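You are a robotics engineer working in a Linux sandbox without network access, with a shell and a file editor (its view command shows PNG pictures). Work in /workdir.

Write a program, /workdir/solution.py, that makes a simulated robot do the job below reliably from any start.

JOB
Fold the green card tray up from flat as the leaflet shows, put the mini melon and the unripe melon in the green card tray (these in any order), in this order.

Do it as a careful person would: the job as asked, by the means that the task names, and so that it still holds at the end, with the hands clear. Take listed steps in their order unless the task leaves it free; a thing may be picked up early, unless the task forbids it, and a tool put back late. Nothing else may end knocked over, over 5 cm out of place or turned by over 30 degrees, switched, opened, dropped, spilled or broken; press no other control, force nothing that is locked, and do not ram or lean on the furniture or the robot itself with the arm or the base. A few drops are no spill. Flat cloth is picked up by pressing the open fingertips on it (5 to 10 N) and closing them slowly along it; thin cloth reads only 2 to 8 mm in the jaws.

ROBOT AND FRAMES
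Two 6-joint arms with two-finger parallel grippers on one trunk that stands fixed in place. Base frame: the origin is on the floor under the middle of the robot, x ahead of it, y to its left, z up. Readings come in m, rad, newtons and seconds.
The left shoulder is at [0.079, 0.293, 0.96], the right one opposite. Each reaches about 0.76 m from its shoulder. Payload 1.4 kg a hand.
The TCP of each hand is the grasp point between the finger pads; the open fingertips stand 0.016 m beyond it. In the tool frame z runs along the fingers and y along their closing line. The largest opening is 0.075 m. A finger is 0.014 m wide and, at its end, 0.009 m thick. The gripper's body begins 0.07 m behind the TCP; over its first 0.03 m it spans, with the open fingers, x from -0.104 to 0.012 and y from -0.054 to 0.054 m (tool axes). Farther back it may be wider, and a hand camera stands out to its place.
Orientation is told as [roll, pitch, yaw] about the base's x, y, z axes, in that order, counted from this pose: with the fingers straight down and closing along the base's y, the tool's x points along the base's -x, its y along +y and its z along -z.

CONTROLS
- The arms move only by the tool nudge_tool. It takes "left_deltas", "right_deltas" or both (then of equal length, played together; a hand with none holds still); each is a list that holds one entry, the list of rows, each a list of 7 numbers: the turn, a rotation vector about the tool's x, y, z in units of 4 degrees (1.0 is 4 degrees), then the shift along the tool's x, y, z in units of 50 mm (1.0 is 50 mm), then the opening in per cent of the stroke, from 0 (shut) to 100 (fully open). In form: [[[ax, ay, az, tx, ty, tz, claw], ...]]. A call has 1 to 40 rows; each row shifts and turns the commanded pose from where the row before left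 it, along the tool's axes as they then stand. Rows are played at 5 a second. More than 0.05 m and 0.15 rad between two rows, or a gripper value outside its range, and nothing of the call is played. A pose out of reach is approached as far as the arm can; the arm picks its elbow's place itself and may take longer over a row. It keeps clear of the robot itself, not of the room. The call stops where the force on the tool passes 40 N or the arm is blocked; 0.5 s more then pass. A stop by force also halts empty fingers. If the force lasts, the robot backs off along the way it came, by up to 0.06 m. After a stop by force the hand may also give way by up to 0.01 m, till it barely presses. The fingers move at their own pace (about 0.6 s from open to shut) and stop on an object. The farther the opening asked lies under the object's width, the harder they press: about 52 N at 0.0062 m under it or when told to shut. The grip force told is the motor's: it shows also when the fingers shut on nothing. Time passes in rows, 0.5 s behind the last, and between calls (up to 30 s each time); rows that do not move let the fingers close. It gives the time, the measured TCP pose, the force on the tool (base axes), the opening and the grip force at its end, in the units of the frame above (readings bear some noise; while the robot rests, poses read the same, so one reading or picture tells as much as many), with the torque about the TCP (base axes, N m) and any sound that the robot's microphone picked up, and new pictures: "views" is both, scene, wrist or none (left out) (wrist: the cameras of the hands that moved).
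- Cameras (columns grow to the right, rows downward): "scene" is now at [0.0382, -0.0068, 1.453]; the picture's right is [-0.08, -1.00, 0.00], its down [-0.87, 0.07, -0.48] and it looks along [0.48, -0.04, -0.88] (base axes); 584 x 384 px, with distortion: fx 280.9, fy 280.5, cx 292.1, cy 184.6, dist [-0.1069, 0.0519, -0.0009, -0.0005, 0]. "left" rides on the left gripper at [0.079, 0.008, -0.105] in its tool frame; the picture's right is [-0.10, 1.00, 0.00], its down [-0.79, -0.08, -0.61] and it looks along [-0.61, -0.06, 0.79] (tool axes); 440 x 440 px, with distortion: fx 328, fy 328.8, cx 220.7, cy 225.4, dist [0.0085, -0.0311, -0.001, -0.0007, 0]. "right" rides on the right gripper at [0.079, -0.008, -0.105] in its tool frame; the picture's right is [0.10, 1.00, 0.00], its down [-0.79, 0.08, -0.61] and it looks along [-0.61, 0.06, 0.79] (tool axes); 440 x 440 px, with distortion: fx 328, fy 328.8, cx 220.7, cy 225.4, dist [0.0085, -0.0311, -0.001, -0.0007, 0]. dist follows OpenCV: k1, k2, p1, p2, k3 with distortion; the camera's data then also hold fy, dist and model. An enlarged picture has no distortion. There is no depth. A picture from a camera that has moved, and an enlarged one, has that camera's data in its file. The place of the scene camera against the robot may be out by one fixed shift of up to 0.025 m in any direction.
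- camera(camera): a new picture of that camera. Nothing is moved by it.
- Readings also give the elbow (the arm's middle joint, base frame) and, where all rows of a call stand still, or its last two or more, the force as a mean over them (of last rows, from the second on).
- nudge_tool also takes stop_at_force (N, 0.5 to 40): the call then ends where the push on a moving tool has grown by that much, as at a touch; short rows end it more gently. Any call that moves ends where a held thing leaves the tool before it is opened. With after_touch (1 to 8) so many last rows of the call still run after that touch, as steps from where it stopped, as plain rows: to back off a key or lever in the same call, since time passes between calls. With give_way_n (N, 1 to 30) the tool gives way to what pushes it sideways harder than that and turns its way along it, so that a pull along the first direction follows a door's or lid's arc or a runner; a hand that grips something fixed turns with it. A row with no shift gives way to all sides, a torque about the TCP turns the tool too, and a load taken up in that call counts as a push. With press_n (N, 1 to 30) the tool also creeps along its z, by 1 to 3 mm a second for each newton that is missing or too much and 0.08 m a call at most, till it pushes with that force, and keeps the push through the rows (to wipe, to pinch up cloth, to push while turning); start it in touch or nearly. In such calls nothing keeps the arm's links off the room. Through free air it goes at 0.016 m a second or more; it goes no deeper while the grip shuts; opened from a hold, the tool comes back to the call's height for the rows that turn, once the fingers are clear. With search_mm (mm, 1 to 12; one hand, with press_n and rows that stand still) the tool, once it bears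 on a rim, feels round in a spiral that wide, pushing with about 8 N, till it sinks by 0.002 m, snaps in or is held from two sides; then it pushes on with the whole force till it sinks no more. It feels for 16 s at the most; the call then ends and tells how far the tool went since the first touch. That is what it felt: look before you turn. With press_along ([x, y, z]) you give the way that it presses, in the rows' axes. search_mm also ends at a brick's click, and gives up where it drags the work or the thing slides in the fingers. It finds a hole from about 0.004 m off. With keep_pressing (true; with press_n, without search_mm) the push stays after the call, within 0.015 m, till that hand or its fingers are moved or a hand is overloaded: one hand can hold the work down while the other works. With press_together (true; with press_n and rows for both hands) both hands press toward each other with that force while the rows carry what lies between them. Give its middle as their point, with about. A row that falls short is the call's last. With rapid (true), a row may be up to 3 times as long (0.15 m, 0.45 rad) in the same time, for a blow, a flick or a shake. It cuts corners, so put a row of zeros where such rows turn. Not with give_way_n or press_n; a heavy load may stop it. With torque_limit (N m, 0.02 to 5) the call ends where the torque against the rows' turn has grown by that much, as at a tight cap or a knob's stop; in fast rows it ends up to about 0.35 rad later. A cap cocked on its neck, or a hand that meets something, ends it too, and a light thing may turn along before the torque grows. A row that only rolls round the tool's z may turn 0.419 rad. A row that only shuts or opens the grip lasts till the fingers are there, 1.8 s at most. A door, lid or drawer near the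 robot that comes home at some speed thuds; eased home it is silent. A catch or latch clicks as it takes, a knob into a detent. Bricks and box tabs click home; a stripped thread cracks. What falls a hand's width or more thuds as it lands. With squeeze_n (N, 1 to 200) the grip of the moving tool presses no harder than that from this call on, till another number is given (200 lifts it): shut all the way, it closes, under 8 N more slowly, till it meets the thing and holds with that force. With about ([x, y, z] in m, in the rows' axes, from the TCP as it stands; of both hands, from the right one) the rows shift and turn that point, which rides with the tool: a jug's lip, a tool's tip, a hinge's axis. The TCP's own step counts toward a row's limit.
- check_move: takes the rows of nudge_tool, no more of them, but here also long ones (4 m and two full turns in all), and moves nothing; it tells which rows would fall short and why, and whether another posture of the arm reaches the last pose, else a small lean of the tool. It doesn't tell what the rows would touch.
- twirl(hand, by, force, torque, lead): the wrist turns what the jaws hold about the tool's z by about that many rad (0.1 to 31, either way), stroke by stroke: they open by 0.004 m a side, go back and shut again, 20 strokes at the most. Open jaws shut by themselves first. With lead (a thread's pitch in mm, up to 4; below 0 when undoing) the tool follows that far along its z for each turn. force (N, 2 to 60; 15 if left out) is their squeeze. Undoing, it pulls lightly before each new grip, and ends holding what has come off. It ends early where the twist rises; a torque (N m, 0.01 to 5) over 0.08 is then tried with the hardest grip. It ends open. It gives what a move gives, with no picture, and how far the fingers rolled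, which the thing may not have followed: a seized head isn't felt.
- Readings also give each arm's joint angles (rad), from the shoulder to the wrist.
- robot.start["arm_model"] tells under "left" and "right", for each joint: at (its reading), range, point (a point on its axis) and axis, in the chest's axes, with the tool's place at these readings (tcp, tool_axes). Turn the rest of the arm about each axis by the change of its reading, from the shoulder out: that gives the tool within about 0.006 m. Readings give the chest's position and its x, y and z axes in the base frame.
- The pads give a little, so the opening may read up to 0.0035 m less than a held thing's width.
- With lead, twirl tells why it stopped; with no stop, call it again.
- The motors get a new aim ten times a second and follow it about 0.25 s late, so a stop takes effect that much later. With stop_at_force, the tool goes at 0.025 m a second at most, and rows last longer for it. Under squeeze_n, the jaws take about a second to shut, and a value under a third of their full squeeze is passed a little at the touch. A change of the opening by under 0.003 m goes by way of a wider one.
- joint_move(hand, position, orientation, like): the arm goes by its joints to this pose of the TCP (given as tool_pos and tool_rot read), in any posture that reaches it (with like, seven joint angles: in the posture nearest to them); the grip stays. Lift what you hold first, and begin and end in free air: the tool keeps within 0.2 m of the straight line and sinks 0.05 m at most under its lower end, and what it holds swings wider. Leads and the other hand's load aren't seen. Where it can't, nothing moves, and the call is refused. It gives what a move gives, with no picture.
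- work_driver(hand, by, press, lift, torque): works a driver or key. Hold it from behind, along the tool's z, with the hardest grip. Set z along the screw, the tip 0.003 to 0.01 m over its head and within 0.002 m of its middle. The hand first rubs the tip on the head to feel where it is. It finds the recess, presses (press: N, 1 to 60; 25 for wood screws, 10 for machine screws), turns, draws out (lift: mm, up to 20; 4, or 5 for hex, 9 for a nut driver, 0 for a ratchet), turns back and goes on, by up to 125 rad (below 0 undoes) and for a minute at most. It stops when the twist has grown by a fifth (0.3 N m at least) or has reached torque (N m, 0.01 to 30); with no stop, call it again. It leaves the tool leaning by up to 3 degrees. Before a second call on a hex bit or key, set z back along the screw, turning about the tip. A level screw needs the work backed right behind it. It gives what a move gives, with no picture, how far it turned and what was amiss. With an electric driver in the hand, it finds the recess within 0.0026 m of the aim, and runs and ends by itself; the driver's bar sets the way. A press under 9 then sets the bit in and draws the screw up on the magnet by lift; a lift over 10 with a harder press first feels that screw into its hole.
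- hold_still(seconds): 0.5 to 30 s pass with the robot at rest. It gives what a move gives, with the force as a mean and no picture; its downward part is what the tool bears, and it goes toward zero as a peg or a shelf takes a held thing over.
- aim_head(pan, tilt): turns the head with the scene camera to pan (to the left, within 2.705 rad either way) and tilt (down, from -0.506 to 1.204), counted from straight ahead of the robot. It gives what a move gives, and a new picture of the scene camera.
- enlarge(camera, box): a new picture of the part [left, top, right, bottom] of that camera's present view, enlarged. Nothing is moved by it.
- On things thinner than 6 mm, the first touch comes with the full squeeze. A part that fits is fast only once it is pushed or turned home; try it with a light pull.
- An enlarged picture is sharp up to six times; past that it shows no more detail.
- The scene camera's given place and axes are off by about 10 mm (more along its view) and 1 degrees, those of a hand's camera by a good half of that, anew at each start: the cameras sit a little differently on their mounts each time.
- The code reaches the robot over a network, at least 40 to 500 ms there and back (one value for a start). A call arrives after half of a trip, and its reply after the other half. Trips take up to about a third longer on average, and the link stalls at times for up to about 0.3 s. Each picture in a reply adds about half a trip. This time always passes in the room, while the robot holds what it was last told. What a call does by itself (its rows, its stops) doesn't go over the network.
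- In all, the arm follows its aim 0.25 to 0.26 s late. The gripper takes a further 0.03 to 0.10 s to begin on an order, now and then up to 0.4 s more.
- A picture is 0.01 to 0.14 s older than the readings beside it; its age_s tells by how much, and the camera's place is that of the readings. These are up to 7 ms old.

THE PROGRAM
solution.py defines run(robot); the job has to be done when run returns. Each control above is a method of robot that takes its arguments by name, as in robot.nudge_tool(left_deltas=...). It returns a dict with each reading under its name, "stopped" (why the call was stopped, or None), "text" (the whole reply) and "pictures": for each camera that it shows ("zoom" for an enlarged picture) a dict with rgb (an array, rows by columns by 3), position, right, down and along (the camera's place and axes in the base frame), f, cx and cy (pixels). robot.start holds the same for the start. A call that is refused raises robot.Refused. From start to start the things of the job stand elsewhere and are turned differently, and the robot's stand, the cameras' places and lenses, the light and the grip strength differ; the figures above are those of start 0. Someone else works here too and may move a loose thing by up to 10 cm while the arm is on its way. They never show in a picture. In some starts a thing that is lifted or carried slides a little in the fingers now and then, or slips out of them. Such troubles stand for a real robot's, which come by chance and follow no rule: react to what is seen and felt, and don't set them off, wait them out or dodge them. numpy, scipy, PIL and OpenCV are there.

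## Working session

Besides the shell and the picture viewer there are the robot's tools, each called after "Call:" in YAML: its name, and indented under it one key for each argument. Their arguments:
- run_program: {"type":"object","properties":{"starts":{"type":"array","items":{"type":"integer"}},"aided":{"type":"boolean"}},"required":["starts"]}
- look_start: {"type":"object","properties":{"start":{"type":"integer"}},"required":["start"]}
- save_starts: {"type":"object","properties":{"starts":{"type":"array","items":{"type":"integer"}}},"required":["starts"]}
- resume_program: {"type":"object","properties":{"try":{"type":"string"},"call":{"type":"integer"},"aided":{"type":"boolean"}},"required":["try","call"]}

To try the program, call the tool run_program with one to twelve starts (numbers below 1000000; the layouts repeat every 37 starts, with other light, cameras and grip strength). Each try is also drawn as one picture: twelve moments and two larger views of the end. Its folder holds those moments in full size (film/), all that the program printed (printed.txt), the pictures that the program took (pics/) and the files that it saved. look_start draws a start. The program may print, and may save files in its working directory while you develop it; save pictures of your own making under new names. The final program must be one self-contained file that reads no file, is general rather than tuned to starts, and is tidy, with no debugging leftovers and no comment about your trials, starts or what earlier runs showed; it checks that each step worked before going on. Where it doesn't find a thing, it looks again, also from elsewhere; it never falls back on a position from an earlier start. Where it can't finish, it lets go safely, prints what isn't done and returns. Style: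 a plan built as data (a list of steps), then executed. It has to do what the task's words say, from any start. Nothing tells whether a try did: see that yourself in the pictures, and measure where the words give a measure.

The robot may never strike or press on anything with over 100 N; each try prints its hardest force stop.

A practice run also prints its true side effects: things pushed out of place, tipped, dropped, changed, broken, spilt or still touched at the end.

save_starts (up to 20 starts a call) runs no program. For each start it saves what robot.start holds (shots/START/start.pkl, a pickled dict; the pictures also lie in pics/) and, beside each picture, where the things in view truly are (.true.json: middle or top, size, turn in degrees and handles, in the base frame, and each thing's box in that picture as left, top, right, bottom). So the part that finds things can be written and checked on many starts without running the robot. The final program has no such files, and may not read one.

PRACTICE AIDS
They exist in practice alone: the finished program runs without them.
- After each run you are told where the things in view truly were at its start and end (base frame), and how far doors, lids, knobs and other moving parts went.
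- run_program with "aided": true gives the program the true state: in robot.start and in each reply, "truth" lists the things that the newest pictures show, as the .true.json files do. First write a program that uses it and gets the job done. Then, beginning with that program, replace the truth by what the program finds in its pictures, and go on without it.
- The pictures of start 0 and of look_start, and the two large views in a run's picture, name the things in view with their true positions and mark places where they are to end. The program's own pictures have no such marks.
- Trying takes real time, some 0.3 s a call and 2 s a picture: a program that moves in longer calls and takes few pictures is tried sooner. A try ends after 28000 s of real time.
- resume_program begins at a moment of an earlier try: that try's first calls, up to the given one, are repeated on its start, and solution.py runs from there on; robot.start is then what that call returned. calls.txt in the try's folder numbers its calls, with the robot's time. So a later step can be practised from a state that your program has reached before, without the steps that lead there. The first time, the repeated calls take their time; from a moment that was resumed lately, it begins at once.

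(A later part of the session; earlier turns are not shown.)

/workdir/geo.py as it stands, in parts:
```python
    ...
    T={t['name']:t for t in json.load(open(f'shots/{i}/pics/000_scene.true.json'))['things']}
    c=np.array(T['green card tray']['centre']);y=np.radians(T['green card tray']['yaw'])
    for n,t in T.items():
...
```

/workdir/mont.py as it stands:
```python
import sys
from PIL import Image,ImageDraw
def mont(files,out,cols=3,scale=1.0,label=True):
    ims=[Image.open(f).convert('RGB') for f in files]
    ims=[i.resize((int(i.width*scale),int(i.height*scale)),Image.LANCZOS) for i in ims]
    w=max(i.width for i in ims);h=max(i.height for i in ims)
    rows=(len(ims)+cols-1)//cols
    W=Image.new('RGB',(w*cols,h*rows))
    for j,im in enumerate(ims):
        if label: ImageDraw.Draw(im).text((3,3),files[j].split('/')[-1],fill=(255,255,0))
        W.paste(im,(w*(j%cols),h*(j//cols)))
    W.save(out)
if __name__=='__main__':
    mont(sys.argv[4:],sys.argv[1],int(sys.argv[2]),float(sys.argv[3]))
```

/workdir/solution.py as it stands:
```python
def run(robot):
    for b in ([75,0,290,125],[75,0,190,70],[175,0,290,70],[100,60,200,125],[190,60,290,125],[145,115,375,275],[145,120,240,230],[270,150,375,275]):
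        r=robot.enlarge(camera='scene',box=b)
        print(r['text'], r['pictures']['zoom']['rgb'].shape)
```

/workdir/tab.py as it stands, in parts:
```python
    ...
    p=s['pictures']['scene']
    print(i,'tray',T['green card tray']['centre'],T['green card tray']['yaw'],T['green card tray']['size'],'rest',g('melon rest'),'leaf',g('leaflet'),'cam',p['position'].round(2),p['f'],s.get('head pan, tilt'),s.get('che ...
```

```bash
cd /workdir; cat > lib0.py <<'E'
import numpy as np, cv2, pickle, time
from scipy.spatial.transform import Rotation as Rot
np.set_printoptions(precision=4,suppress=True,linewidth=170)
DOWN=np.diag([-1.,1.,-1.])
def rv(v): return Rot.from_rotvec(v).as_matrix()
def Rz(a): return rv([0,0,a])
def rpy(r): return Rot.from_euler('xyz',r).as_matrix()@DOWN
def torpy(R): return Rot.from_matrix(R@DOWN).as_euler('xyz')
def unit(v): v=np.asarray(v,float); return v/np.linalg.norm(v)
def frame(z,x):
    z=unit(z); x=unit(np.asarray(x,float)-z*np.dot(x,z)); return np.c_[x,np.cross(z,x),z]
BASE={'left':np.array([.06,.3,.96]),'right':np.array([.06,-.3,.96])}
LO=np.array([-2.583,-1.536,.035,-1.536,.035,-2.059]);HI=np.array([3.019,2.059,3.054,1.536,3.107,2.059])
def ik(side,p,R):
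    """joints (heading, shoulder, elbow, pitch, yaw, roll), and the points elbow, wrist; None if out of reach"""
    W=p-R@[.0441,0,.1662]-BASE[side]
    h=np.arctan2(W[1],W[0]); e=np.array([np.cos(h),np.sin(h),0]); n=np.array([-e[1],e[0],0])
    z=R[:,2]; yaw=np.arcsin(np.clip(z@n,-1,1)); pit=np.arctan2(z@e,z[2])%(2*np.pi)
    r=W@e-.02-.0741*np.sin(pit); u=W[2]-.0741*np.cos(pit)
    c=(r*r+u*u-.264**2-.2523**2)/(2*.264*.2523)
    if abs(c)>1: return None
    b=np.arccos(c); a=np.arctan2(r,u)-np.arctan2(.2523*np.sin(b),.264+.2523*np.cos(b))
    x0=e*np.cos(pit)-np.array([0,0,1.])*np.sin(pit)
    roll=np.arctan2(np.cross(x0,R[:,0])@z,x0@R[:,0])
    s=1 if side=='right' else -1
    return np.array([s*h,a,b+.24,pit-a-b-.24,np.pi/2+s*yaw,s*roll])
def margin(side,p,R):
    q=ik(side,p,R)
    return -1 if q is None else min((q-LO).min(),(HI-q).min(),q[2]-.24)
class Bot:
    def __init__(s,robot):
        s.r=robot; s.last=robot.start; s.cmd={}; s.grip={}
        for a in BASE:
            s.cmd[a]=s.pose(a); s.grip[a]=s.last[a+'_gripper_width']
    def pose(s,a): return np.array(s.last[a+'_tool_pos']),rpy(s.last[a+'_tool_rot'])
    def rows(s,a,path):
        p,R=s.cmd[a]; out=[]
        for q,Q,w in path:
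            out.append([*(Rot.from_matrix(R.T@Q).as_rotvec()/np.radians(4)),*(R.T@(q-p)/.05),float(np.clip(w/.075*100,0,100))]); p,R=q,Q
        return [[float(x) for x in r] for r in out]
    def play(s,left=None,right=None,quiet=False,**kw):
        P={a:list(p) for a,p in(('left',left),('right',right)) if p}
        n=max(map(len,P.values()))
        for a in P: P[a]+=[P[a][-1]]*(n-len(P[a]))
        for i in range(0,n,40):
            k=dict(kw)
            if i+40<n: k.pop('views',None)
            s.last=s.r.nudge_tool(**{a+'_deltas':[s.rows(a,P[a][i:i+40])] for a in P},**k)
            for a in P:
                q,Q,w=P[a][i:i+40][-1]; s.cmd[a]=(q,Q); s.grip[a]=w
            if s.last['stopped']: break
        if not quiet:
            for a in P: s.show(a)
        if s.last['stopped']:
            print('STOP',s.last['stopped'])
            for a in P: s.cmd[a]=s.pose(a)
        return s.last
    def show(s,a):
        p,R=s.pose(a); q,Q=s.cmd[a]
        print(f"{s.last['clock']:.1f}",a,'at',p,'err mm',((p-q)*1e3).round(1),'deg',np.degrees(Rot.from_matrix(R@Q.T).as_rotvec()).round(1),'F',s.last[a+'_wrist_force'],'w',s.last[a+'_gripper_width'])
    def line(s,a,*goals,step=.025,turn=.12,start=None):
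        p,R=s.cmd[a]; w=s.grip[a]; out=[]
        if start: p,R,w=start
        for q,Q,v in goals:
            q=p if q is None else np.asarray(q,float); Q=R if Q is None else Q; v=w if v is None else v
            d=Rot.from_matrix(R.T@Q).as_rotvec()
            n=max(1,int(np.ceil(max(np.linalg.norm(q-p)/step,np.linalg.norm(d)/turn))))
            out+=[(p+(q-p)*t,R@rv(d*t),w+(v-w)*t) for t in np.arange(1,n+1)/n]
            p,R,w=q,Q,v
        return out
    def go(s,a,*goals,step=.025,turn=.12,**kw): return s.play(**{a:s.line(a,*goals,step=step,turn=turn)},**kw)
def project(pic,P):
    P=np.atleast_2d(P)-pic['position']; x=P@pic['right'];y=P@pic['down'];z=P@pic['along']
    x=x/z;y=y/z
    if pic.get('dist') is not None:
        k1,k2,p1,p2,k3=pic['dist']; r=x*x+y*y; g=1+k1*r+k2*r*r+k3*r**3
        x,y=x*g+2*p1*x*y+p2*(r+2*x*x),y*g+p1*(r+2*y*y)+2*p2*x*y
    return np.c_[pic['cx']+pic['f']*x,pic['cy']+pic.get('fy',pic['f'])*y]
def truth(r): return {t['name'].replace('green card tray ',''):t for t in r.get('truth',[])}
def angles(r):
    T=truth(r); t=T.get('green card tray',{})
    print('   tray',t.get('centre'),t.get('yaw'),t.get('tilt'),{''.join(w[0] for w in n.split()):T[n]['now'] for n in sorted(T) if 'now' in T[n]})
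E
cat > t.py <<'E'
from lib0 import *
for i in (0,2,17):
  s=pickle.load(open(f'shots/{i}/start.pkl','rb'))
  for a in BASE: print(ik(a,np.array(s[a+'_tool_pos']),rpy(s[a+'_tool_rot'])),s[a+'_joint angles'],s[a+'_tool_rot'])
E
python3 t.py
cat > mk.sh <<'E'
#!/bin/bash
cat lib0.py "$@" > solution.py
E
chmod +x mk.sh
cat > e1.py <<'E'
def run(robot):
    b=Bot(robot); print(robot.start['text']); angles(robot.start)
    for i in range(3):
        b.play(left=[(*b.cmd['left'],.075)]*2,right=[(*b.cmd['right'],.075)]*2)
    print(b.last['text'])
    # right camera looks at the left hand
    b.play(left=b.line('left',([.36,.12,.90],DOWN,.04)),right=b.line('right',([.33,-.16,.96],rpy([1.0,0,0])@rv([0,0,-1.57]),.075)),views='both')
    b.go('left',(None,Rz(1.57)@DOWN,.04),views='both'); robot.camera(camera='right')
    b.go('left',(None,Rz(-1.57)@DOWN,0),views='both'); robot.camera(camera='right')
    print(b.last['text'])
    r=robot.check_move(left_deltas=[[[0,0,0,-20,0,0,0]]]); print(r)
E
./mk.sh e1.py
```

```text
[0.3736 0.3696 1.4812 1.2926 1.5661 0.3686] [0.375, 0.37, 0.0, 1.48, 1.295, 1.576, 0.368] [0.005, 0.0, -0.005]
[0.3078 0.2752 1.6068 1.26   1.5762 0.3039] [0.307, 0.274, 0.0, 1.609, 1.258, 1.566, 0.304] [0.005, 0.002, 0.004]
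[-0.5665  0.0899  1.834   1.2176  1.565  -0.5635] [-0.565, 0.091, 0.0, 1.834, 1.216, 1.576, -0.562] [0.005, 0.003, 0.003]
[-0.5981  0.0826  1.646   1.4079  1.5597 -0.5911] [-0.599, 0.082, 0.0, 1.646, 1.408, 1.581, -0.592] [-0.012, 0.002, -0.007]
[0.6894 0.1666 2.4753 0.6179 1.0588 0.0977] [0.689, 0.168, 0.0, 2.475, 0.618, 2.082, 0.099] [0.52, 0.07, -0.604]
[0.2974 0.258  1.6288 1.2527 1.5775 0.2924] [0.297, 0.258, 0.0, 1.628, 1.253, 1.564, 0.293] [0.007, 0.0, 0.005]
```

Call:
run_program:
  starts: [21]
  aided: true

```text
start 21: the program ran to its end; ended at 17 s after 9 calls; force stops 0; side effects: none; picture: runs/004_start21/film.png
truly, at the start (base frame, m): green card tray middle [0.41, 0.066, 0.741], turned -60.0 degrees; mini melon middle [0.679, -0.071, 0.772], turned -18.0 degrees; green card tray inside top [0.413, 0.068, 0.743], turned -60.0 degrees; unripe melon middle [0.712, 0.023, 0.772], turned 162.0 degrees; green card tray left outer wall middle [0.331, 0.2, 0.741], turned to 0.0 degrees (shut 90.0, open 0.0); green card tray left wall top middle [0.314, 0.23, 0.741], turned to 0.0 degrees (shut 90.0, open 0.0); green card tray left back ear middle [0.419, 0.246, 0.741], turned to 0.0 degrees (shut 90.0, open 0.0); green card tray left inner wall middle [0.297, 0.259, 0.741], turned to 0.0 degrees (shut 90.0, open 0.0); leaflet middle [0.526, 0.331, 0.873], turned -36.0 degrees; green card tray left front ear middle [0.248, 0.146, 0.741], turned to 0.0 degrees (shut 90.0, open 0.0); green card tray right front ear middle [0.4, -0.115, 0.741], turned to 0.0 degrees (shut 90.0, open 0.0); green card tray back wall middle [0.497, 0.116, 0.741], turned to 0.0 degrees (shut 90.0, open 0.0); green card tray front wall middle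 [0.323, 0.015, 0.741], turned to 0.0 degrees (shut 90.0, open 0.0); green card tray right outer wall middle [0.488, -0.068, 0.741], turned to 0.0 degrees (shut 90.0, open 0.0); green card tray right wall top middle [0.505, -0.098, 0.741], turned to 0.0 degrees (shut 90.0, open 0.0); green card tray right inner wall middle [0.523, -0.128, 0.741], turned to 0.0 degrees (shut 90.0, open 0.0)
truly, at the end (base frame, m): green card tray middle [0.41, 0.066, 0.741], turned -60.0 degrees; mini melon middle [0.679, -0.071, 0.772], turned -18.0 degrees; green card tray inside top [0.413, 0.068, 0.743], turned -60.0 degrees; unripe melon middle [0.712, 0.023, 0.772], turned 162.0 degrees; green card tray left outer wall middle [0.331, 0.2, 0.741], turned to 0.0 degrees (shut 90.0, open 0.0); green card tray front wall middle [0.323, 0.015, 0.741], turned to 0.0 degrees (shut 90.0, open 0.0); green card tray left wall top middle [0.314, 0.23, 0.741], turned to 0.0 degrees (shut 90.0, open 0.0); green card tray left front ear middle [0.248, 0.146, 0.741], turned to 0.0 degrees (shut 90.0, open 0.0); green card tray back wall middle [0.497, 0.116, 0.741], turned to 0.0 degrees (shut 90.0, open 0.0); green card tray left back ear middle [0.419, 0.246, 0.741], turned to 0.0 degrees (shut 90.0, open 0.0); green card tray left inner wall middle [0.297, 0.259, 0.741], turned to 0.0 degrees (shut 90.0, open 0.0); green card tray right front ear middle [0.4, -0.115, 0.741], turned to 0.0 degrees (shut 90.0, open 0.0); leaflet middle [0.526, 0.331, 0.873], turned -36.0 degrees; green card tray right outer wall middle [0.488, -0.068, 0.741], turned to 0.0 degrees (shut 90.0, open 0.0); green card tray right wall top middle [0.505, -0.098, 0.741], turned to 0.0 degrees (shut 90.0, open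 0.0); green card tray right back ear middle [0.571, -0.015, 0.741], turned to 0.0 degrees (shut 90.0, open 0.0)
truly, parts that move: green card tray left outer wall turns from 90 (shut) to 0 (open) degrees: 0 at the start, 0 to 0 on the way, 0 at the end; green card tray left wall top turns from 90 (shut) to 0 (open) degrees: 0 at the start, 0 to 0 on the way, 0 at the end; green card tray left back ear turns from 90 (shut) to 0 (open) degrees: 0 at the start, 0 to 0 on the way, 0 at the end; green card tray left inner wall turns from 90 (shut) to 0 (open) degrees: 0 at the start, 0 to 0 on the way, 0 at the end; green card tray left front ear turns from 90 (shut) to 0 (open) degrees: 0 at the start, 0 to 0 on the way, 0 at the end; green card tray right front ear turns from 90 (shut) to 0 (open) degrees: 0 at the start, 0 to 0 on the way, 0 at the end; green card tray back wall turns from 90 (shut) to 0 (open) degrees: 0 at the start, 0 to 0 on the way, 0 at the end; green card tray front wall turns from 90 (shut) to 0 (open) degrees: 0 at the start, 0 to 0 on the way, 0 at the end
54], 'yaw': 162.0, 'tilt': 1, 'foot_top_z': [0.744, 0.799]}, {'name': 'green card tray left outer wall', 'centre': [0.331, 0.2, 0.741], 'moves': 'turns', 'axis': [0.86, 0.5, 0.0], 'pivot': [0.347, 0.172, 0.741], 'now': 0.0, 'shut_open': [90.0, 0.0]}, {'name': 'green card tray front wall', 'centre': [0.323, 0.015, 0.741], 'moves': 'turns', 'axis': [-0.5, 0.86, 0.0], 'pivot': [0.35, 0.031, 0.741], 'now': 0.0, 'shut_open': [90.0, 0.0]}, {'name': 'green card tray left wall top', 'centre': [0.314, 0.23, 0.741], 'moves': 'turns', 'axis': [0.86, 0.5, 0.0], 'pivot': [0.316, 0.227, 0.741], 'now': 0.0, 'shut_open': [90.0, 0.0]}, {'name': 'green card tray left front ear', 'centre': [0.248, 0.146, 0.741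], 'handles': [[0.238, 0.17, 0.741]], 'moves': 'turns', 'axis': [0.86, 0.5, 0.0], 'pivot': [0.262, 0.118, 0.741], 'now': 0.0, 'shut_open': [90.0, 0.0]}, {'name': 'green card tray back wall', 'centre': [0.497, 0.116, 0.741], 'moves': 'turns', 'axis': [0.5, -0.86, 0.0], 'pivot': [0.469, 0.1, 0.741], 'now': 0.0, 'shut_open': [90.0, 0.0]}, {'name': 'green card tray left back ear', 'centre': [0.419, 0.246, 0.741], 'handles': [[0.403, 0.266, 0.741]], 'moves': 'turns', 'axis': [0.86, 0.5, 0.0], 'pivot': [0.437, 0.22, 0.741], 'now': 0.0, 'shut_open': [90.0, 0.0]}, {'name': 'green card tray left inner wall', 'centre': [0.297, 0.259, 0.741], 'handles': [[0.285, 0.279, 0.741]], 'moves': 'turns', 'axis': [0.86, 0.5, 0.0], 'pivot': [0.312, 0.232, 0.741], 'now': 0.0, 'shut_open': [90.0, 0.0]}, {'name': 'green card tray right front ear', 'centre': [0.4, -0.115, 0.741], 'handles': [[0.417, -0.135, 0.741]], 'moves': 'turns', 'axis': [-0.86, -0.5, 0.0], 'pivot': [0.383, -0.089, 0.741], 'now': 0.0, 'shut_open': [90.0, 0.0]}, {'name': 'leaflet', 'centre': [0.526, 0.331, 0.873], 'size': [0.42, 0.193, 0.265], 'yaw': -36.0, 'tilt': 0, 'foot_top_z': [0.74, 1.005]}, {'name': 'green card tray right outer wall', 'centre': [0.488, -0.068, 0.741], 'moves': 'turns', 'axis': [-0.86, -0.5, 0.0], 'pivot': [0.472, -0.041, 0.741], 'now': 0.0, 'shut_open': [90.0, 0.0]}, {'name': 'green card tray right wall top', 'centre': [0.505, -0.098, 0.741], 'moves': 'turns', 'axis': [-0.86, -0.5, 0.0], 'pivot': [0.504, -0.095, 0.741], 'now': 0.0, 'shut_open': [90.0, 0.0]}, {'name': 'green card tray right back ear', 'centre': [0.571, -0.015, 0.741], 'handles': [[0.581, -0.039, 0.741]], 'moves': 'turns', 'axis': [-0.86, -0.5, 0.0], 'pivot': [0.557, 0.013, 0.741], 'now': 0.0, 'shut_open': [90.0, 0.0]}], 'pictures': {}}
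```

```bash
cd /workdir; cut -c1-250 runs/004_start21/printed.txt | tail -n +19; cat runs/004_start21/calls.txt | cut -c1-200; ls runs/004_start21/pics/*.png; python3 mont.py v/a.png 4 1 $(ls runs/004_start21/pics/*.png | grep -v 000_)
```

```text
chest axes: [[1.0, 0.0, 0.0], [0.0, 1.0, 0.0], [0.0, 0.0, 1.0]]
   tray [0.41, 0.066, 0.741] -60.0 0 {'bw': 0.0, 'fw': 0.0, 'lbe': 0.0, 'lfe': 0.0, 'liw': 0.0, 'low': 0.0, 'lwt': 0.0, 'rfe': 0.0, 'riw': 0.0, 'row': 0.0, 'rwt': 0.0}
1.5 left at [0.364  0.2204 0.9558] err mm [0.  0.1 0. ] deg [0. 0. 0.] F [-0.2, 0.3, 0.2] w 0.0751
1.5 right at [ 0.3064 -0.1328  0.9916] err mm [0. 0. 0.] deg [0.1 0.  0. ] F [0.1, 0.6, -0.2] w 0.0752
2.5 left at [0.364  0.2204 0.9558] err mm [0.  0.1 0. ] deg [0. 0. 0.] F [-0.1, -1.2, 0.3] w 0.0751
2.5 right at [ 0.3064 -0.1328  0.9916] err mm [0. 0. 0.] deg [0.1 0.  0. ] F [0.5, 0.1, 0.3] w 0.0752
3.5 left at [0.364  0.2204 0.9558] err mm [0.  0.1 0. ] deg [0. 0. 0.] F [-0.2, 0.1, 0.0] w 0.0751
3.5 right at [ 0.3064 -0.1328  0.9916] err mm [0. 0. 0.] deg [0.1 0.  0. ] F [-0.7, 0.6, -0.8] w 0.0752
clock: 3.5
left_tool_pos: [0.364, 0.2204, 0.9558]
left_tool_rot: [0.003, -0.007, -0.003]
left_wrist_force: [-0.2, 0.1, 0.0]
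left_mean force: [0.42, 0.08, 0.04]
left_ft_torque: [0.01, -0.03, -0.03]
left_gripper_width: 0.0751
left_finger_force: 0.0
left_joint angles: [0.229, 0.323, 0.0, 1.543, 1.271, 1.576, 0.225]
left_elbow: [0.1611, 0.2738, 1.209]
right_tool_pos: [0.3064, -0.1328, 0.9916]
right_tool_rot: [0.007, 0.0, 0.005]
right_wrist_force: [-0.7, 0.6, -0.8]
right_mean force: [-0.08, 0.07, 0.04]
right_ft_torque: [-0.01, 0.03, -0.02]
right_gripper_width: 0.0752
right_finger_force: 0.0
right_joint angles: [0.52, 0.239, 0.0, 1.51, 1.388, 1.566, 0.515]
right_elbow: [0.1319, -0.2604, 1.2148]
left joints allow a turn about the tool's z of: [2.443, -1.92]
right joints allow a turn about the tool's z of: [1.571, -2.618]
chest position: [0.0, -0.0002, 0.9599]
chest axes: [[1.0, 0.0, 0.0], [0.0, 1.0, 0.0], [0.0, 0.0, 1.0]]
7.0 left at [0.3597 0.1186 0.9006] err mm [-0.3 -1.4  0.6] deg [-0.1 -0.1 -0.4] F [-3.2, 1.7, -0.4] w 0.0401
7.0 right at [ 0.3296 -0.1607  0.9589] err mm [-0.4 -0.7 -1.1] deg [-0.2  0.  -0.4] F [-2.8, 1.2, -1.1] w 0.0752
10.6 left at [0.3596 0.1203 0.8994] err mm [-0.4  0.3 -0.6] deg [ 0.2  0.4 -0.1] F [5.1, -0.8, -0.5] w 0.0401
16.9 left at [0.359  0.1202 0.8994] err mm [-1.   0.2 -0.6] deg [0.3 0.2 0.6] F [3.6, -2.6, 0.4] w 0.0
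clock: 16.9
left_tool_pos: [0.359, 0.1202, 0.8994]
left_tool_rot: [-0.003, 0.005, -1.56]
left_wrist_force: [3.6, -2.6, 0.4]
left_ft_torque: [-0.02, 0.05, 0.01]
left_gripper_width: 0.0
left_finger_force: 45.8
left_joint angles: [0.642, 0.431, 0.0, 1.621, 1.096, 1.573, -0.918]
left_elbow: [0.1655, 0.2193, 1.1978]
right_tool_pos: [0.33, -0.1608, 0.9589]
right_tool_rot: [0.002, -0.998, 1.562]
right_wrist_force: [-1.9, 0.9, -0.3]
right_ft_torque: [-0.05, 0.03, 0.0]
right_gripper_width: 0.0752
right_finger_force: 0.0
right_joint angles: [0.087, -0.014, 0.0, 2.084, 0.93, 0.579, -1.4]
right_elbow: [0.0783, -0.2976, 1.2232]
left joints allow a turn about the tool's z of: [1.047, -3.142]
chest position: [0.0, -0.0002, 0.9599]
chest axes: [[1.0, 0.0, 0.0], [0.0, 1.0, 0.0], [0.0, 0.0, 1.0]]
{'stopped': None, 'text': 'left hand would fall short: row 1 (row 1: the arm would meet the other arm; short by 0.864 m and 0.0 rad; no clear posture reaches the last pose from here)', 'left hand would fall short': 'row 1 (row 1: the arm would meet t
1 1.5 s nudge_tool
2 2.5 s nudge_tool
3 3.5 s nudge_tool
4 7.0 s nudge_tool
5 10.6 s nudge_tool
6 10.7 s camera
7 16.9 s nudge_tool
8 17.1 s camera
9 17.2 s check_move
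runs/004_start21/pics/000_left.png
runs/004_start21/pics/000_right.png
runs/004_start21/pics/000_scene.png
runs/004_start21/pics/004_left.png
runs/004_start21/pics/004_right.png
runs/004_start21/pics/004_scene.png
runs/004_start21/pics/005_left.png
runs/004_start21/pics/005_scene.png
runs/004_start21/pics/006_right.png
runs/004_start21/pics/007_left.png
runs/004_start21/pics/007_scene.png
runs/004_start21/pics/008_right.png
```

View /workdir/v/a.png

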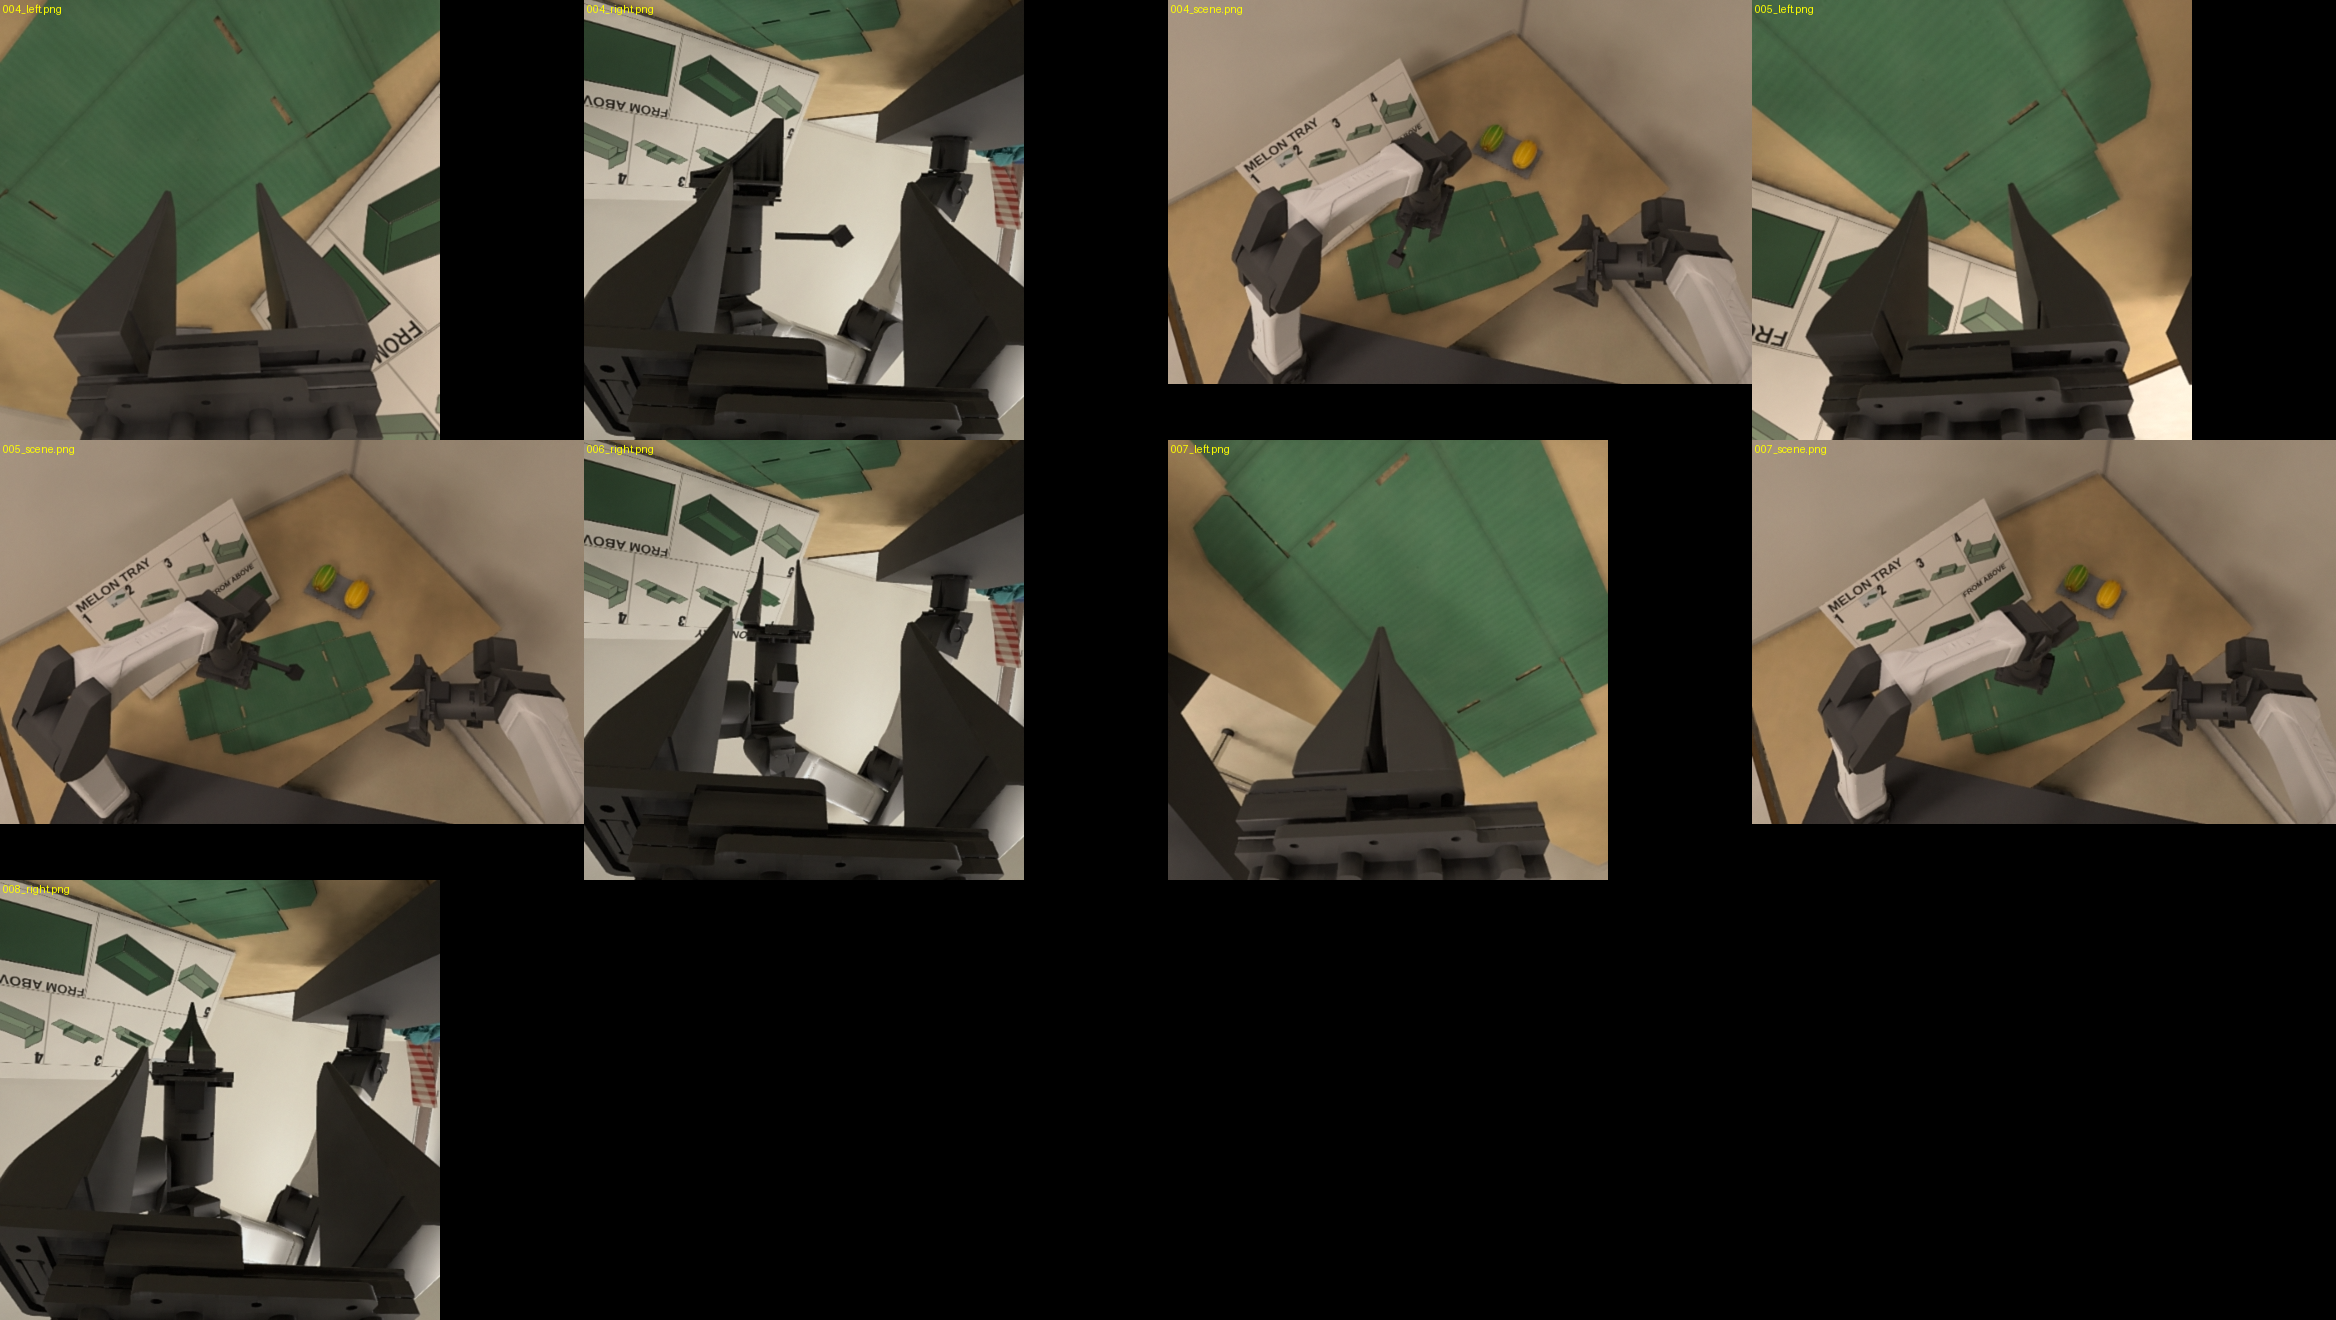

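```bash
cd /workdir; cat > e1.py <<'E'
def run(robot):
    b=Bot(robot)
    robot.enlarge(camera='right',box=[130,100,260,230])
    robot.enlarge(camera='left',box=[170,160,260,250])
    b.go('left',(None,DOWN,.0),views='none')
    robot.enlarge(camera='right',box=[100,100,230,230])
    robot.enlarge(camera='right',box=[90,100,330,340])
E
./mk.sh e1.py
```

```text
(no output)
```

Call:
resume_program:
  try: "runs/004_start21"
  call: 8

```text
start 21: the program ran to its end; ended at 21 s after 5 calls; force stops 0; side effects: none; picture: runs/005_start21/film.png
truly, at the start (base frame, m): green card tray middle [0.41, 0.066, 0.741], turned -60.0 degrees; mini melon middle [0.679, -0.071, 0.772], turned -18.0 degrees; green card tray inside top [0.413, 0.068, 0.743], turned -60.0 degrees; unripe melon middle [0.712, 0.023, 0.772], turned 162.0 degrees; green card tray left outer wall middle [0.331, 0.2, 0.741], turned to 0.0 degrees (shut 90.0, open 0.0); green card tray left wall top middle [0.314, 0.23, 0.741], turned to 0.0 degrees (shut 90.0, open 0.0); green card tray left back ear middle [0.419, 0.246, 0.741], turned to 0.0 degrees (shut 90.0, open 0.0); green card tray left inner wall middle [0.297, 0.259, 0.741], turned to 0.0 degrees (shut 90.0, open 0.0); leaflet middle [0.526, 0.331, 0.873], turned -36.0 degrees; green card tray left front ear middle [0.248, 0.146, 0.741], turned to 0.0 degrees (shut 90.0, open 0.0); green card tray right front ear middle [0.4, -0.115, 0.741], turned to 0.0 degrees (shut 90.0, open 0.0); green card tray back wall middle [0.497, 0.116, 0.741], turned to 0.0 degrees (shut 90.0, open 0.0); green card tray front wall middle [0.323, 0.015, 0.741], turned to 0.0 degrees (shut 90.0, open 0.0); green card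 tray right outer wall middle [0.488, -0.068, 0.741], turned to 0.0 degrees (shut 90.0, open 0.0); green card tray right wall top middle [0.505, -0.098, 0.741], turned to 0.0 degrees (shut 90.0, open 0.0); green card tray right inner wall middle [0.523, -0.128, 0.741], turned to 0.0 degrees (shut 90.0, open 0.0)
truly, at the end (base frame, m): green card tray middle [0.41, 0.066, 0.741], turned -60.0 degrees; mini melon middle [0.679, -0.071, 0.772], turned -18.0 degrees; green card tray inside top [0.413, 0.068, 0.743], turned -60.0 degrees; unripe melon middle [0.712, 0.023, 0.772], turned 162.0 degrees; green card tray left outer wall middle [0.331, 0.2, 0.741], turned to 0.0 degrees (shut 90.0, open 0.0); green card tray front wall middle [0.323, 0.015, 0.741], turned to 0.0 degrees (shut 90.0, open 0.0); green card tray left front ear middle [0.248, 0.146, 0.741], turned to 0.0 degrees (shut 90.0, open 0.0); green card tray left wall top middle [0.314, 0.23, 0.741], turned to 0.0 degrees (shut 90.0, open 0.0); green card tray back wall middle [0.497, 0.116, 0.741], turned to 0.0 degrees (shut 90.0, open 0.0); green card tray left back ear middle [0.419, 0.246, 0.741], turned to 0.0 degrees (shut 90.0, open 0.0); green card tray left inner wall middle [0.297, 0.259, 0.741], turned to 0.0 degrees (shut 90.0, open 0.0); green card tray right front ear middle [0.4, -0.115, 0.741], turned to 0.0 degrees (shut 90.0, open 0.0); leaflet middle [0.526, 0.331, 0.873], turned -36.0 degrees; green card tray right outer wall middle [0.488, -0.068, 0.741], turned to 0.0 degrees (shut 90.0, open 0.0); green card tray right wall top middle [0.505, -0.098, 0.741], turned to 0.0 degrees (shut 90.0, open 0.0); green card tray right inner wall middle [0.523, -0.128, 0.741], turned to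 0.0 degrees (shut 90.0, open 0.0)
truly, parts that move: green card tray left outer wall turns from 90 (shut) to 0 (open) degrees: 0 at the start, 0 to 0 on the way, 0 at the end; green card tray left wall top turns from 90 (shut) to 0 (open) degrees: 0 at the start, 0 to 0 on the way, 0 at the end; green card tray left back ear turns from 90 (shut) to 0 (open) degrees: 0 at the start, 0 to 0 on the way, 0 at the end; green card tray left inner wall turns from 90 (shut) to 0 (open) degrees: 0 at the start, 0 to 0 on the way, 0 at the end; green card tray left front ear turns from 90 (shut) to 0 (open) degrees: 0 at the start, 0 to 0 on the way, 0 at the end; green card tray right front ear turns from 90 (shut) to 0 (open) degrees: 0 at the start, 0 to 0 on the way, 0 at the end; green card tray back wall turns from 90 (shut) to 0 (open) degrees: 0 at the start, 0 to 0 on the way, 0 at the end; green card tray front wall turns from 90 (shut) to 0 (open) degrees: 0 at the start, 0 to 0 on the way, 0 at the end
20.7 left at [0.3596 0.1192 0.8993] err mm [ 0.7 -1.   0.3] deg [-0.2  0.  -0.9] F [5.1, -2.1, -0.6] w 0.0
```

```bash
cd /workdir; python3 mont.py v/a.png 4 1 $(ls runs/005_start21/pics/*zoom.png); ls runs/005_start21/pics/
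```

```text
011_right.json
011_right.png
012_zoom.json
012_zoom.png
013_zoom.json
013_zoom.png
015_zoom.json
015_zoom.png
016_zoom.json
016_zoom.png
```

View /workdir/v/a.png

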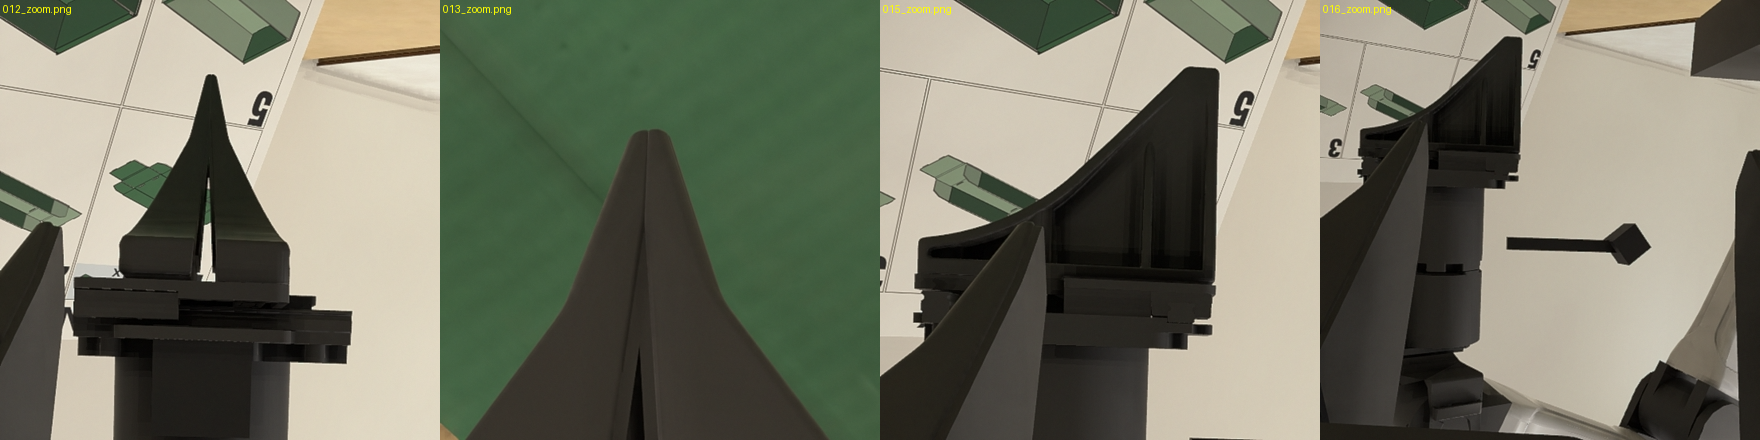

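```bash
cd /workdir
cat >> lib0.py <<'E'
Z=np.array([0,0,1.])
class Tray:
    def __init__(s,c,yaw): s.c=np.array([c[0],c[1],.74]); s.R=Rz(yaw); s.yaw=yaw; s.u,s.v=s.R[:,0],s.R[:,1]
    def P(s,u,v,h): return s.c+s.R@[u,v,h]
    def D(s,u,v,h): return s.R@[u,v,h]
    def loc(s,p): return s.R.T@(p-s.c)
def true_tray(r):
    t=truth(r)['green card tray']; y=np.radians(t['yaw'])
    return Tray(t['centre'],y if np.sin(y)<0 else y-np.pi)
def tip(p,R,w=None,off=(0,0,.016)): return (np.asarray(p)-R@off,R,w)
def tipat(b,a): p,R=b.pose(a); return p+R@[0,0,.016]
E
cat > e1.py <<'E'
def run(robot):
    b=Bot(robot); T=true_tray(robot.start)
    RL=DOWN; RR=frame(T.D(0,.5,-.866),-T.u)
    print(margin('right',*tip(T.P(0.03,-.145,0),RR)[:2]))
    b.play(left=b.line('left',(None,RL,0),tip(T.P(-.06,.03,.02),RL,0)),right=b.line('right',tip(T.P(.03,-.145,.1),RR,0),tip(T.P(.03,-.145,.02),RR,0)),views='wrist')
    for h in (.012,.008,.004,0,-.004,-.008,-.012):
        b.play(left=b.line('left',tip(T.P(-.06,.03,h),RL,0)),right=b.line('right',tip(T.P(.03,-.145,max(h,-.004)),RR,0)),quiet=True)
        print(h,[((T.loc(tipat(b,a))*1e3).round(1),b.last[a+'_wrist_force']) for a in BASE])
    angles(robot.camera(camera='right'))
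    for v in (-.14,-.136,-.132,-.128,-.124):
        b.go('right',tip(T.P(.03,v,-.002),RR,0),quiet=True,views='wrist')
        print(v,[((T.loc(tipat(b,a))*1e3).round(1),b.last[a+'_wrist_force']) for a in ['right']]); angles(b.last)
E
./mk.sh e1.py
```

```text
(no output)
```

Call:
run_program:
  starts: [21]
  aided: true

```text
start 21: the program ran to its end; ended at 14 s after 14 calls; force stops 9, the hardest at 64 N; side effects: melon tray is still touched; picture: runs/006_start21/film.png
truly, at the start (base frame, m): green card tray middle [0.41, 0.066, 0.741], turned -60.0 degrees; mini melon middle [0.679, -0.071, 0.772], turned -18.0 degrees; green card tray inside top [0.413, 0.068, 0.743], turned -60.0 degrees; unripe melon middle [0.712, 0.023, 0.772], turned 162.0 degrees; green card tray left outer wall middle [0.331, 0.2, 0.741], turned to 0.0 degrees (shut 90.0, open 0.0); green card tray left wall top middle [0.314, 0.23, 0.741], turned to 0.0 degrees (shut 90.0, open 0.0); green card tray left back ear middle [0.419, 0.246, 0.741], turned to 0.0 degrees (shut 90.0, open 0.0); green card tray left inner wall middle [0.297, 0.259, 0.741], turned to 0.0 degrees (shut 90.0, open 0.0); leaflet middle [0.526, 0.331, 0.873], turned -36.0 degrees; green card tray left front ear middle [0.248, 0.146, 0.741], turned to 0.0 degrees (shut 90.0, open 0.0); green card tray right front ear middle [0.4, -0.115, 0.741], turned to 0.0 degrees (shut 90.0, open 0.0); green card tray back wall middle [0.497, 0.116, 0.741], turned to 0.0 degrees (shut 90.0, open 0.0); green card tray front wall middle [0.323, 0.015, 0.741], turned to 0.0 degrees (shut 90.0, open 0.0); green card tray right outer wall middle [0.488, -0.068, 0.741], turned to 0.0 degrees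 (shut 90.0, open 0.0); green card tray right wall top middle [0.505, -0.098, 0.741], turned to 0.0 degrees (shut 90.0, open 0.0); green card tray right inner wall middle [0.523, -0.128, 0.741], turned to 0.0 degrees (shut 90.0, open 0.0)
truly, at the end (base frame, m): green card tray middle [0.409, 0.066, 0.741], turned -60.0 degrees; mini melon middle [0.679, -0.071, 0.772], turned -18.0 degrees; green card tray inside top [0.413, 0.068, 0.743], turned -60.0 degrees; unripe melon middle [0.712, 0.023, 0.772], turned 162.0 degrees; green card tray front wall middle [0.322, 0.015, 0.741], turned to -0.0 degrees (shut 90.0, open 0.0); green card tray back wall middle [0.496, 0.117, 0.742], turned to 0.0 degrees (shut 90.0, open 0.0); green card tray left outer wall middle [0.331, 0.199, 0.742], turned to 0.0 degrees (shut 90.0, open 0.0); green card tray left back ear middle [0.419, 0.246, 0.742], turned to 0.0 degrees (shut 90.0, open 0.0); green card tray right front ear middle [0.4, -0.115, 0.742], turned to 0.0 degrees (shut 90.0, open 0.0); green card tray left wall top middle [0.313, 0.23, 0.742], turned to -0.0 degrees (shut 90.0, open 0.0); green card tray left front ear middle [0.247, 0.146, 0.742], turned to 0.0 degrees (shut 90.0, open 0.0); green card tray left inner wall middle [0.296, 0.259, 0.742], turned to -0.0 degrees (shut 90.0, open 0.0); green card tray right outer wall middle [0.488, -0.068, 0.742], turned to 0.0 degrees (shut 90.0, open 0.0); green card tray right wall top middle [0.505, -0.098, 0.742], turned to -0.0 degrees (shut 90.0, open 0.0); green card tray right back ear middle [0.571, -0.014, 0.742], turned to 0.0 degrees (shut 90.0, open 0.0); leaflet middle [0.526, 0.331, 0.873], turned -36.0 degrees
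truly, parts that move: green card tray left outer wall turns from 90 (shut) to 0 (open) degrees: 0 at the start, 0 to 0 on the way, 0 at the end; green card tray left wall top turns from 90 (shut) to 0 (open) degrees: 0 at the start, 0 to 0 on the way, -0 at the end; green card tray left back ear turns from 90 (shut) to 0 (open) degrees: 0 at the start, 0 to 0 on the way, 0 at the end; green card tray left inner wall turns from 90 (shut) to 0 (open) degrees: 0 at the start, 0 to 0 on the way, -0 at the end; green card tray left front ear turns from 90 (shut) to 0 (open) degrees: 0 at the start, 0 to 0 on the way, 0 at the end; green card tray right front ear turns from 90 (shut) to 0 (open) degrees: 0 at the start, 0 to 0 on the way, 0 at the end; green card tray back wall turns from 90 (shut) to 0 (open) degrees: 0 at the start, 0 to 0 on the way, 0 at the end; green card tray front wall turns from 90 (shut) to 0 (open) degrees: 0 at the start, 0 to 0 on the way, -0 at the end
  28.2, -143.2,    7.9]), [-2.4, -6.2, 13.1])]
STOP stopped in row 1 (right hand): the force on the tool passed its limit at 46 N (the readings are from after the stop); the commanded pose is now the measured one
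-0.012 [(array([-61. ,  29.3,   3.8]), [-1.3, 0.7, 1.3]), (array([  28.2, -143.3,    8. ]), [-2.3, -6.8, 10.6])]
   tray [0.409, 0.066, 0.741] -60.0 0 {'bw': 0.0, 'fw': 0.0, 'lbe': 0.0, 'lfe': 0.0, 'liw': -0.0, 'low': 0.0, 'lwt': -0.0, 'rbe': 0.0, 'rfe': 0.0, 'row': 0.0, 'rwt': -0.0}
STOP stopped in row 1 (right hand): the force on the tool passed its limit at 46 N (the readings are from after the stop); the commanded pose is now the measured one
-0.14 [(array([  28.2, -143.1,    8.1]), [-1.9, -6.4, 9.6])]
   tray [0.409, 0.066, 0.741] -60.0 0 {'bw': 0.0, 'fw': 0.0, 'lbe': 0.0, 'lfe': 0.0, 'liw': -0.0, 'low': 0.0, 'lwt': -0.0, 'rbe': 0.0, 'rfe': 0.0, 'row': 0.0, 'rwt': -0.0}
STOP stopped in row 1 (right hand): the force on the tool passed its limit at 50 N (the readings are from after the stop); the commanded pose is now the measured one
-0.136 [(array([  28.3, -143. ,    7.5]), [-2.2, -5.1, 9.9])]
   tray [0.409, 0.066, 0.741] -60.0 0 {'bw': 0.0, 'fw': 0.0, 'lbe': 0.0, 'lfe': 0.0, 'liw': -0.0, 'low': 0.0, 'lwt': -0.0, 'rbe': 0.0, 'rfe': 0.0, 'row': 0.0, 'rwt': -0.0}
STOP stopped in row 1 (right hand): the force on the tool passed its limit at 45 N (the readings are from after the stop); the commanded pose is now the measured one
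-0.132 [(array([  28.2, -143. ,    7.5]), [-0.9, -6.2, 9.5])]
   tray [0.409, 0.066, 0.741] -60.0 0 {'bw': 0.0, 'fw': 0.0, 'lbe': 0.0, 'lfe': 0.0, 'liw': -0.0, 'low': 0.0, 'lwt': -0.0, 'rbe': 0.0, 'rfe': -0.0, 'row': 0.0, 'rwt': -0.0}
STOP stopped in row 1 (right hand): the force on the tool passed its limit at 64 N (the readings are from after the stop); the commanded pose is now the measured one
-0.128 [(array([  28.3, -142.9,    7.1]), [-0.2, -5.3, 10.6])]
   tray [0.409, 0.066, 0.741] -60.0 0 {'bw': 0.0, 'fw': 0.0, 'lbe': 0.0, 'lfe': 0.0, 'liw': -0.0, 'low': 0.0, 'lwt': -0.0, 'rbe': 0.0, 'rfe': 0.0, 'row': 0.0, 'rwt': -0.0}
STOP stopped in row 1 (right hand): the force on the tool passed its limit at 44 N (the readings are from after the stop); the commanded pose is now the measured one
-0.124 [(array([  28.2, -142.9,    7.2]), [-0.7, -4.0, 7.6])]
   tray [0.409, 0.066, 0.741] -60.0 0 {'bw': 0.0, 'fw': -0.0, 'lbe': 0.0, 'lfe': 0.0, 'liw': -0.0, 'low': 0.0, 'lwt': -0.0, 'rbe': 0.0, 'rfe': 0.0, 'row': 0.0, 'rwt': -0.0}
```

```bash
cd /workdir; cut -c1-200 runs/006_start21/printed.txt | head -16; ls runs/006_start21/pics/*.png; python3 mont.py v/a.png 3 1 $(ls runs/006_start21/pics/*.png | tail -1) runs/006_start21/pics/001_left.png runs/006_start21/film/11*
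```

```text
0.2573120275687424
3.4 left at [0.4055 0.1327 0.7772] err mm [-0.5 -0.3  1.2] deg [ 0.1  0.1 -0.1] F [-2.5, 1.9, 0.0] w 0.0
3.4 right at [ 0.2931 -0.0346  0.7745] err mm [0.6 1.9 0.6] deg [0.1 0.2 0. ] F [-1.4, 0.0, 2.0] w 0.0
0.012 [(array([-59.8,  29.4,  13.4]), [0.6, 0.2, 1.5]), (array([  29.8, -144.6,   12.3]), [-1.6, -0.8, 2.4])]
0.008 [(array([-59.7,  29.4,   9.5]), [-0.1, -0.6, 0.9]), (array([  29.7, -144.9,    7.6]), [-2.1, -2.5, 4.1])]
0.004 [(array([-59.6,  29.6,   5.5]), [-0.3, 0.5, 0.9]), (array([  28.8, -145.5,    6.6]), [-8.7, -12.3, 25.4])]
STOP stopped in row 1 (right hand): the force on the tool passed its limit at 45 N (the readings are from after the stop); the commanded pose is now the measured one
0 [(array([-59.4,  29.3,   4. ]), [2.8, -0.4, 0.6]), (array([  28. , -143.5,    8. ]), [-1.9, -4.1, 8.3])]
STOP stopped in row 1 (right hand): the force on the tool passed its limit at 45 N (the readings are from after the stop); the commanded pose is now the measured one
-0.004 [(array([-60.2,  29.8,   3.3]), [1.0, -0.9, 3.0]), (array([  28.2, -143.1,    8.1]), [-2.2, -6.6, 10.9])]
STOP stopped in row 1 (right hand): the force on the tool passed its limit at 63 N (the readings are from after the stop); the commanded pose is now the measured one
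-0.008 [(array([-60.3,  29.9,   3.3]), [3.2, -1.8, 3.2]), (array([  28.2, -143.2,    7.9]), [-2.4, -6.2, 13.1])]
STOP stopped in row 1 (right hand): the force on the tool passed its limit at 46 N (the readings are from after the stop); the commanded pose is now the measured one
-0.012 [(array([-61. ,  29.3,   3.8]), [-1.3, 0.7, 1.3]), (array([  28.2, -143.3,    8. ]), [-2.3, -6.8, 10.6])]
   tray [0.409, 0.066, 0.741] -60.0 0 {'bw': 0.0, 'fw': 0.0, 'lbe': 0.0, 'lfe': 0.0, 'liw': -0.0, 'low': 0.0, 'lwt': -0.0, 'rbe': 0.0, 'rfe': 0.0, 'row': 0.0, 'rwt': -0.0}
STOP stopped in row 1 (right hand): the force on the tool passed its limit at 46 N (the readings are from after the stop); the commanded pose is now the measured one
runs/006_start21/pics/000_left.png
runs/006_start21/pics/000_right.png
runs/006_start21/pics/000_scene.png
runs/006_start21/pics/001_left.png
runs/006_start21/pics/001_right.png
runs/006_start21/pics/010_right.png
runs/006_start21/pics/011_right.png
runs/006_start21/pics/013_right.png
runs/006_start21/pics/014_right.png
runs/006_start21/pics/015_right.png
runs/006_start21/pics/016_right.png
```

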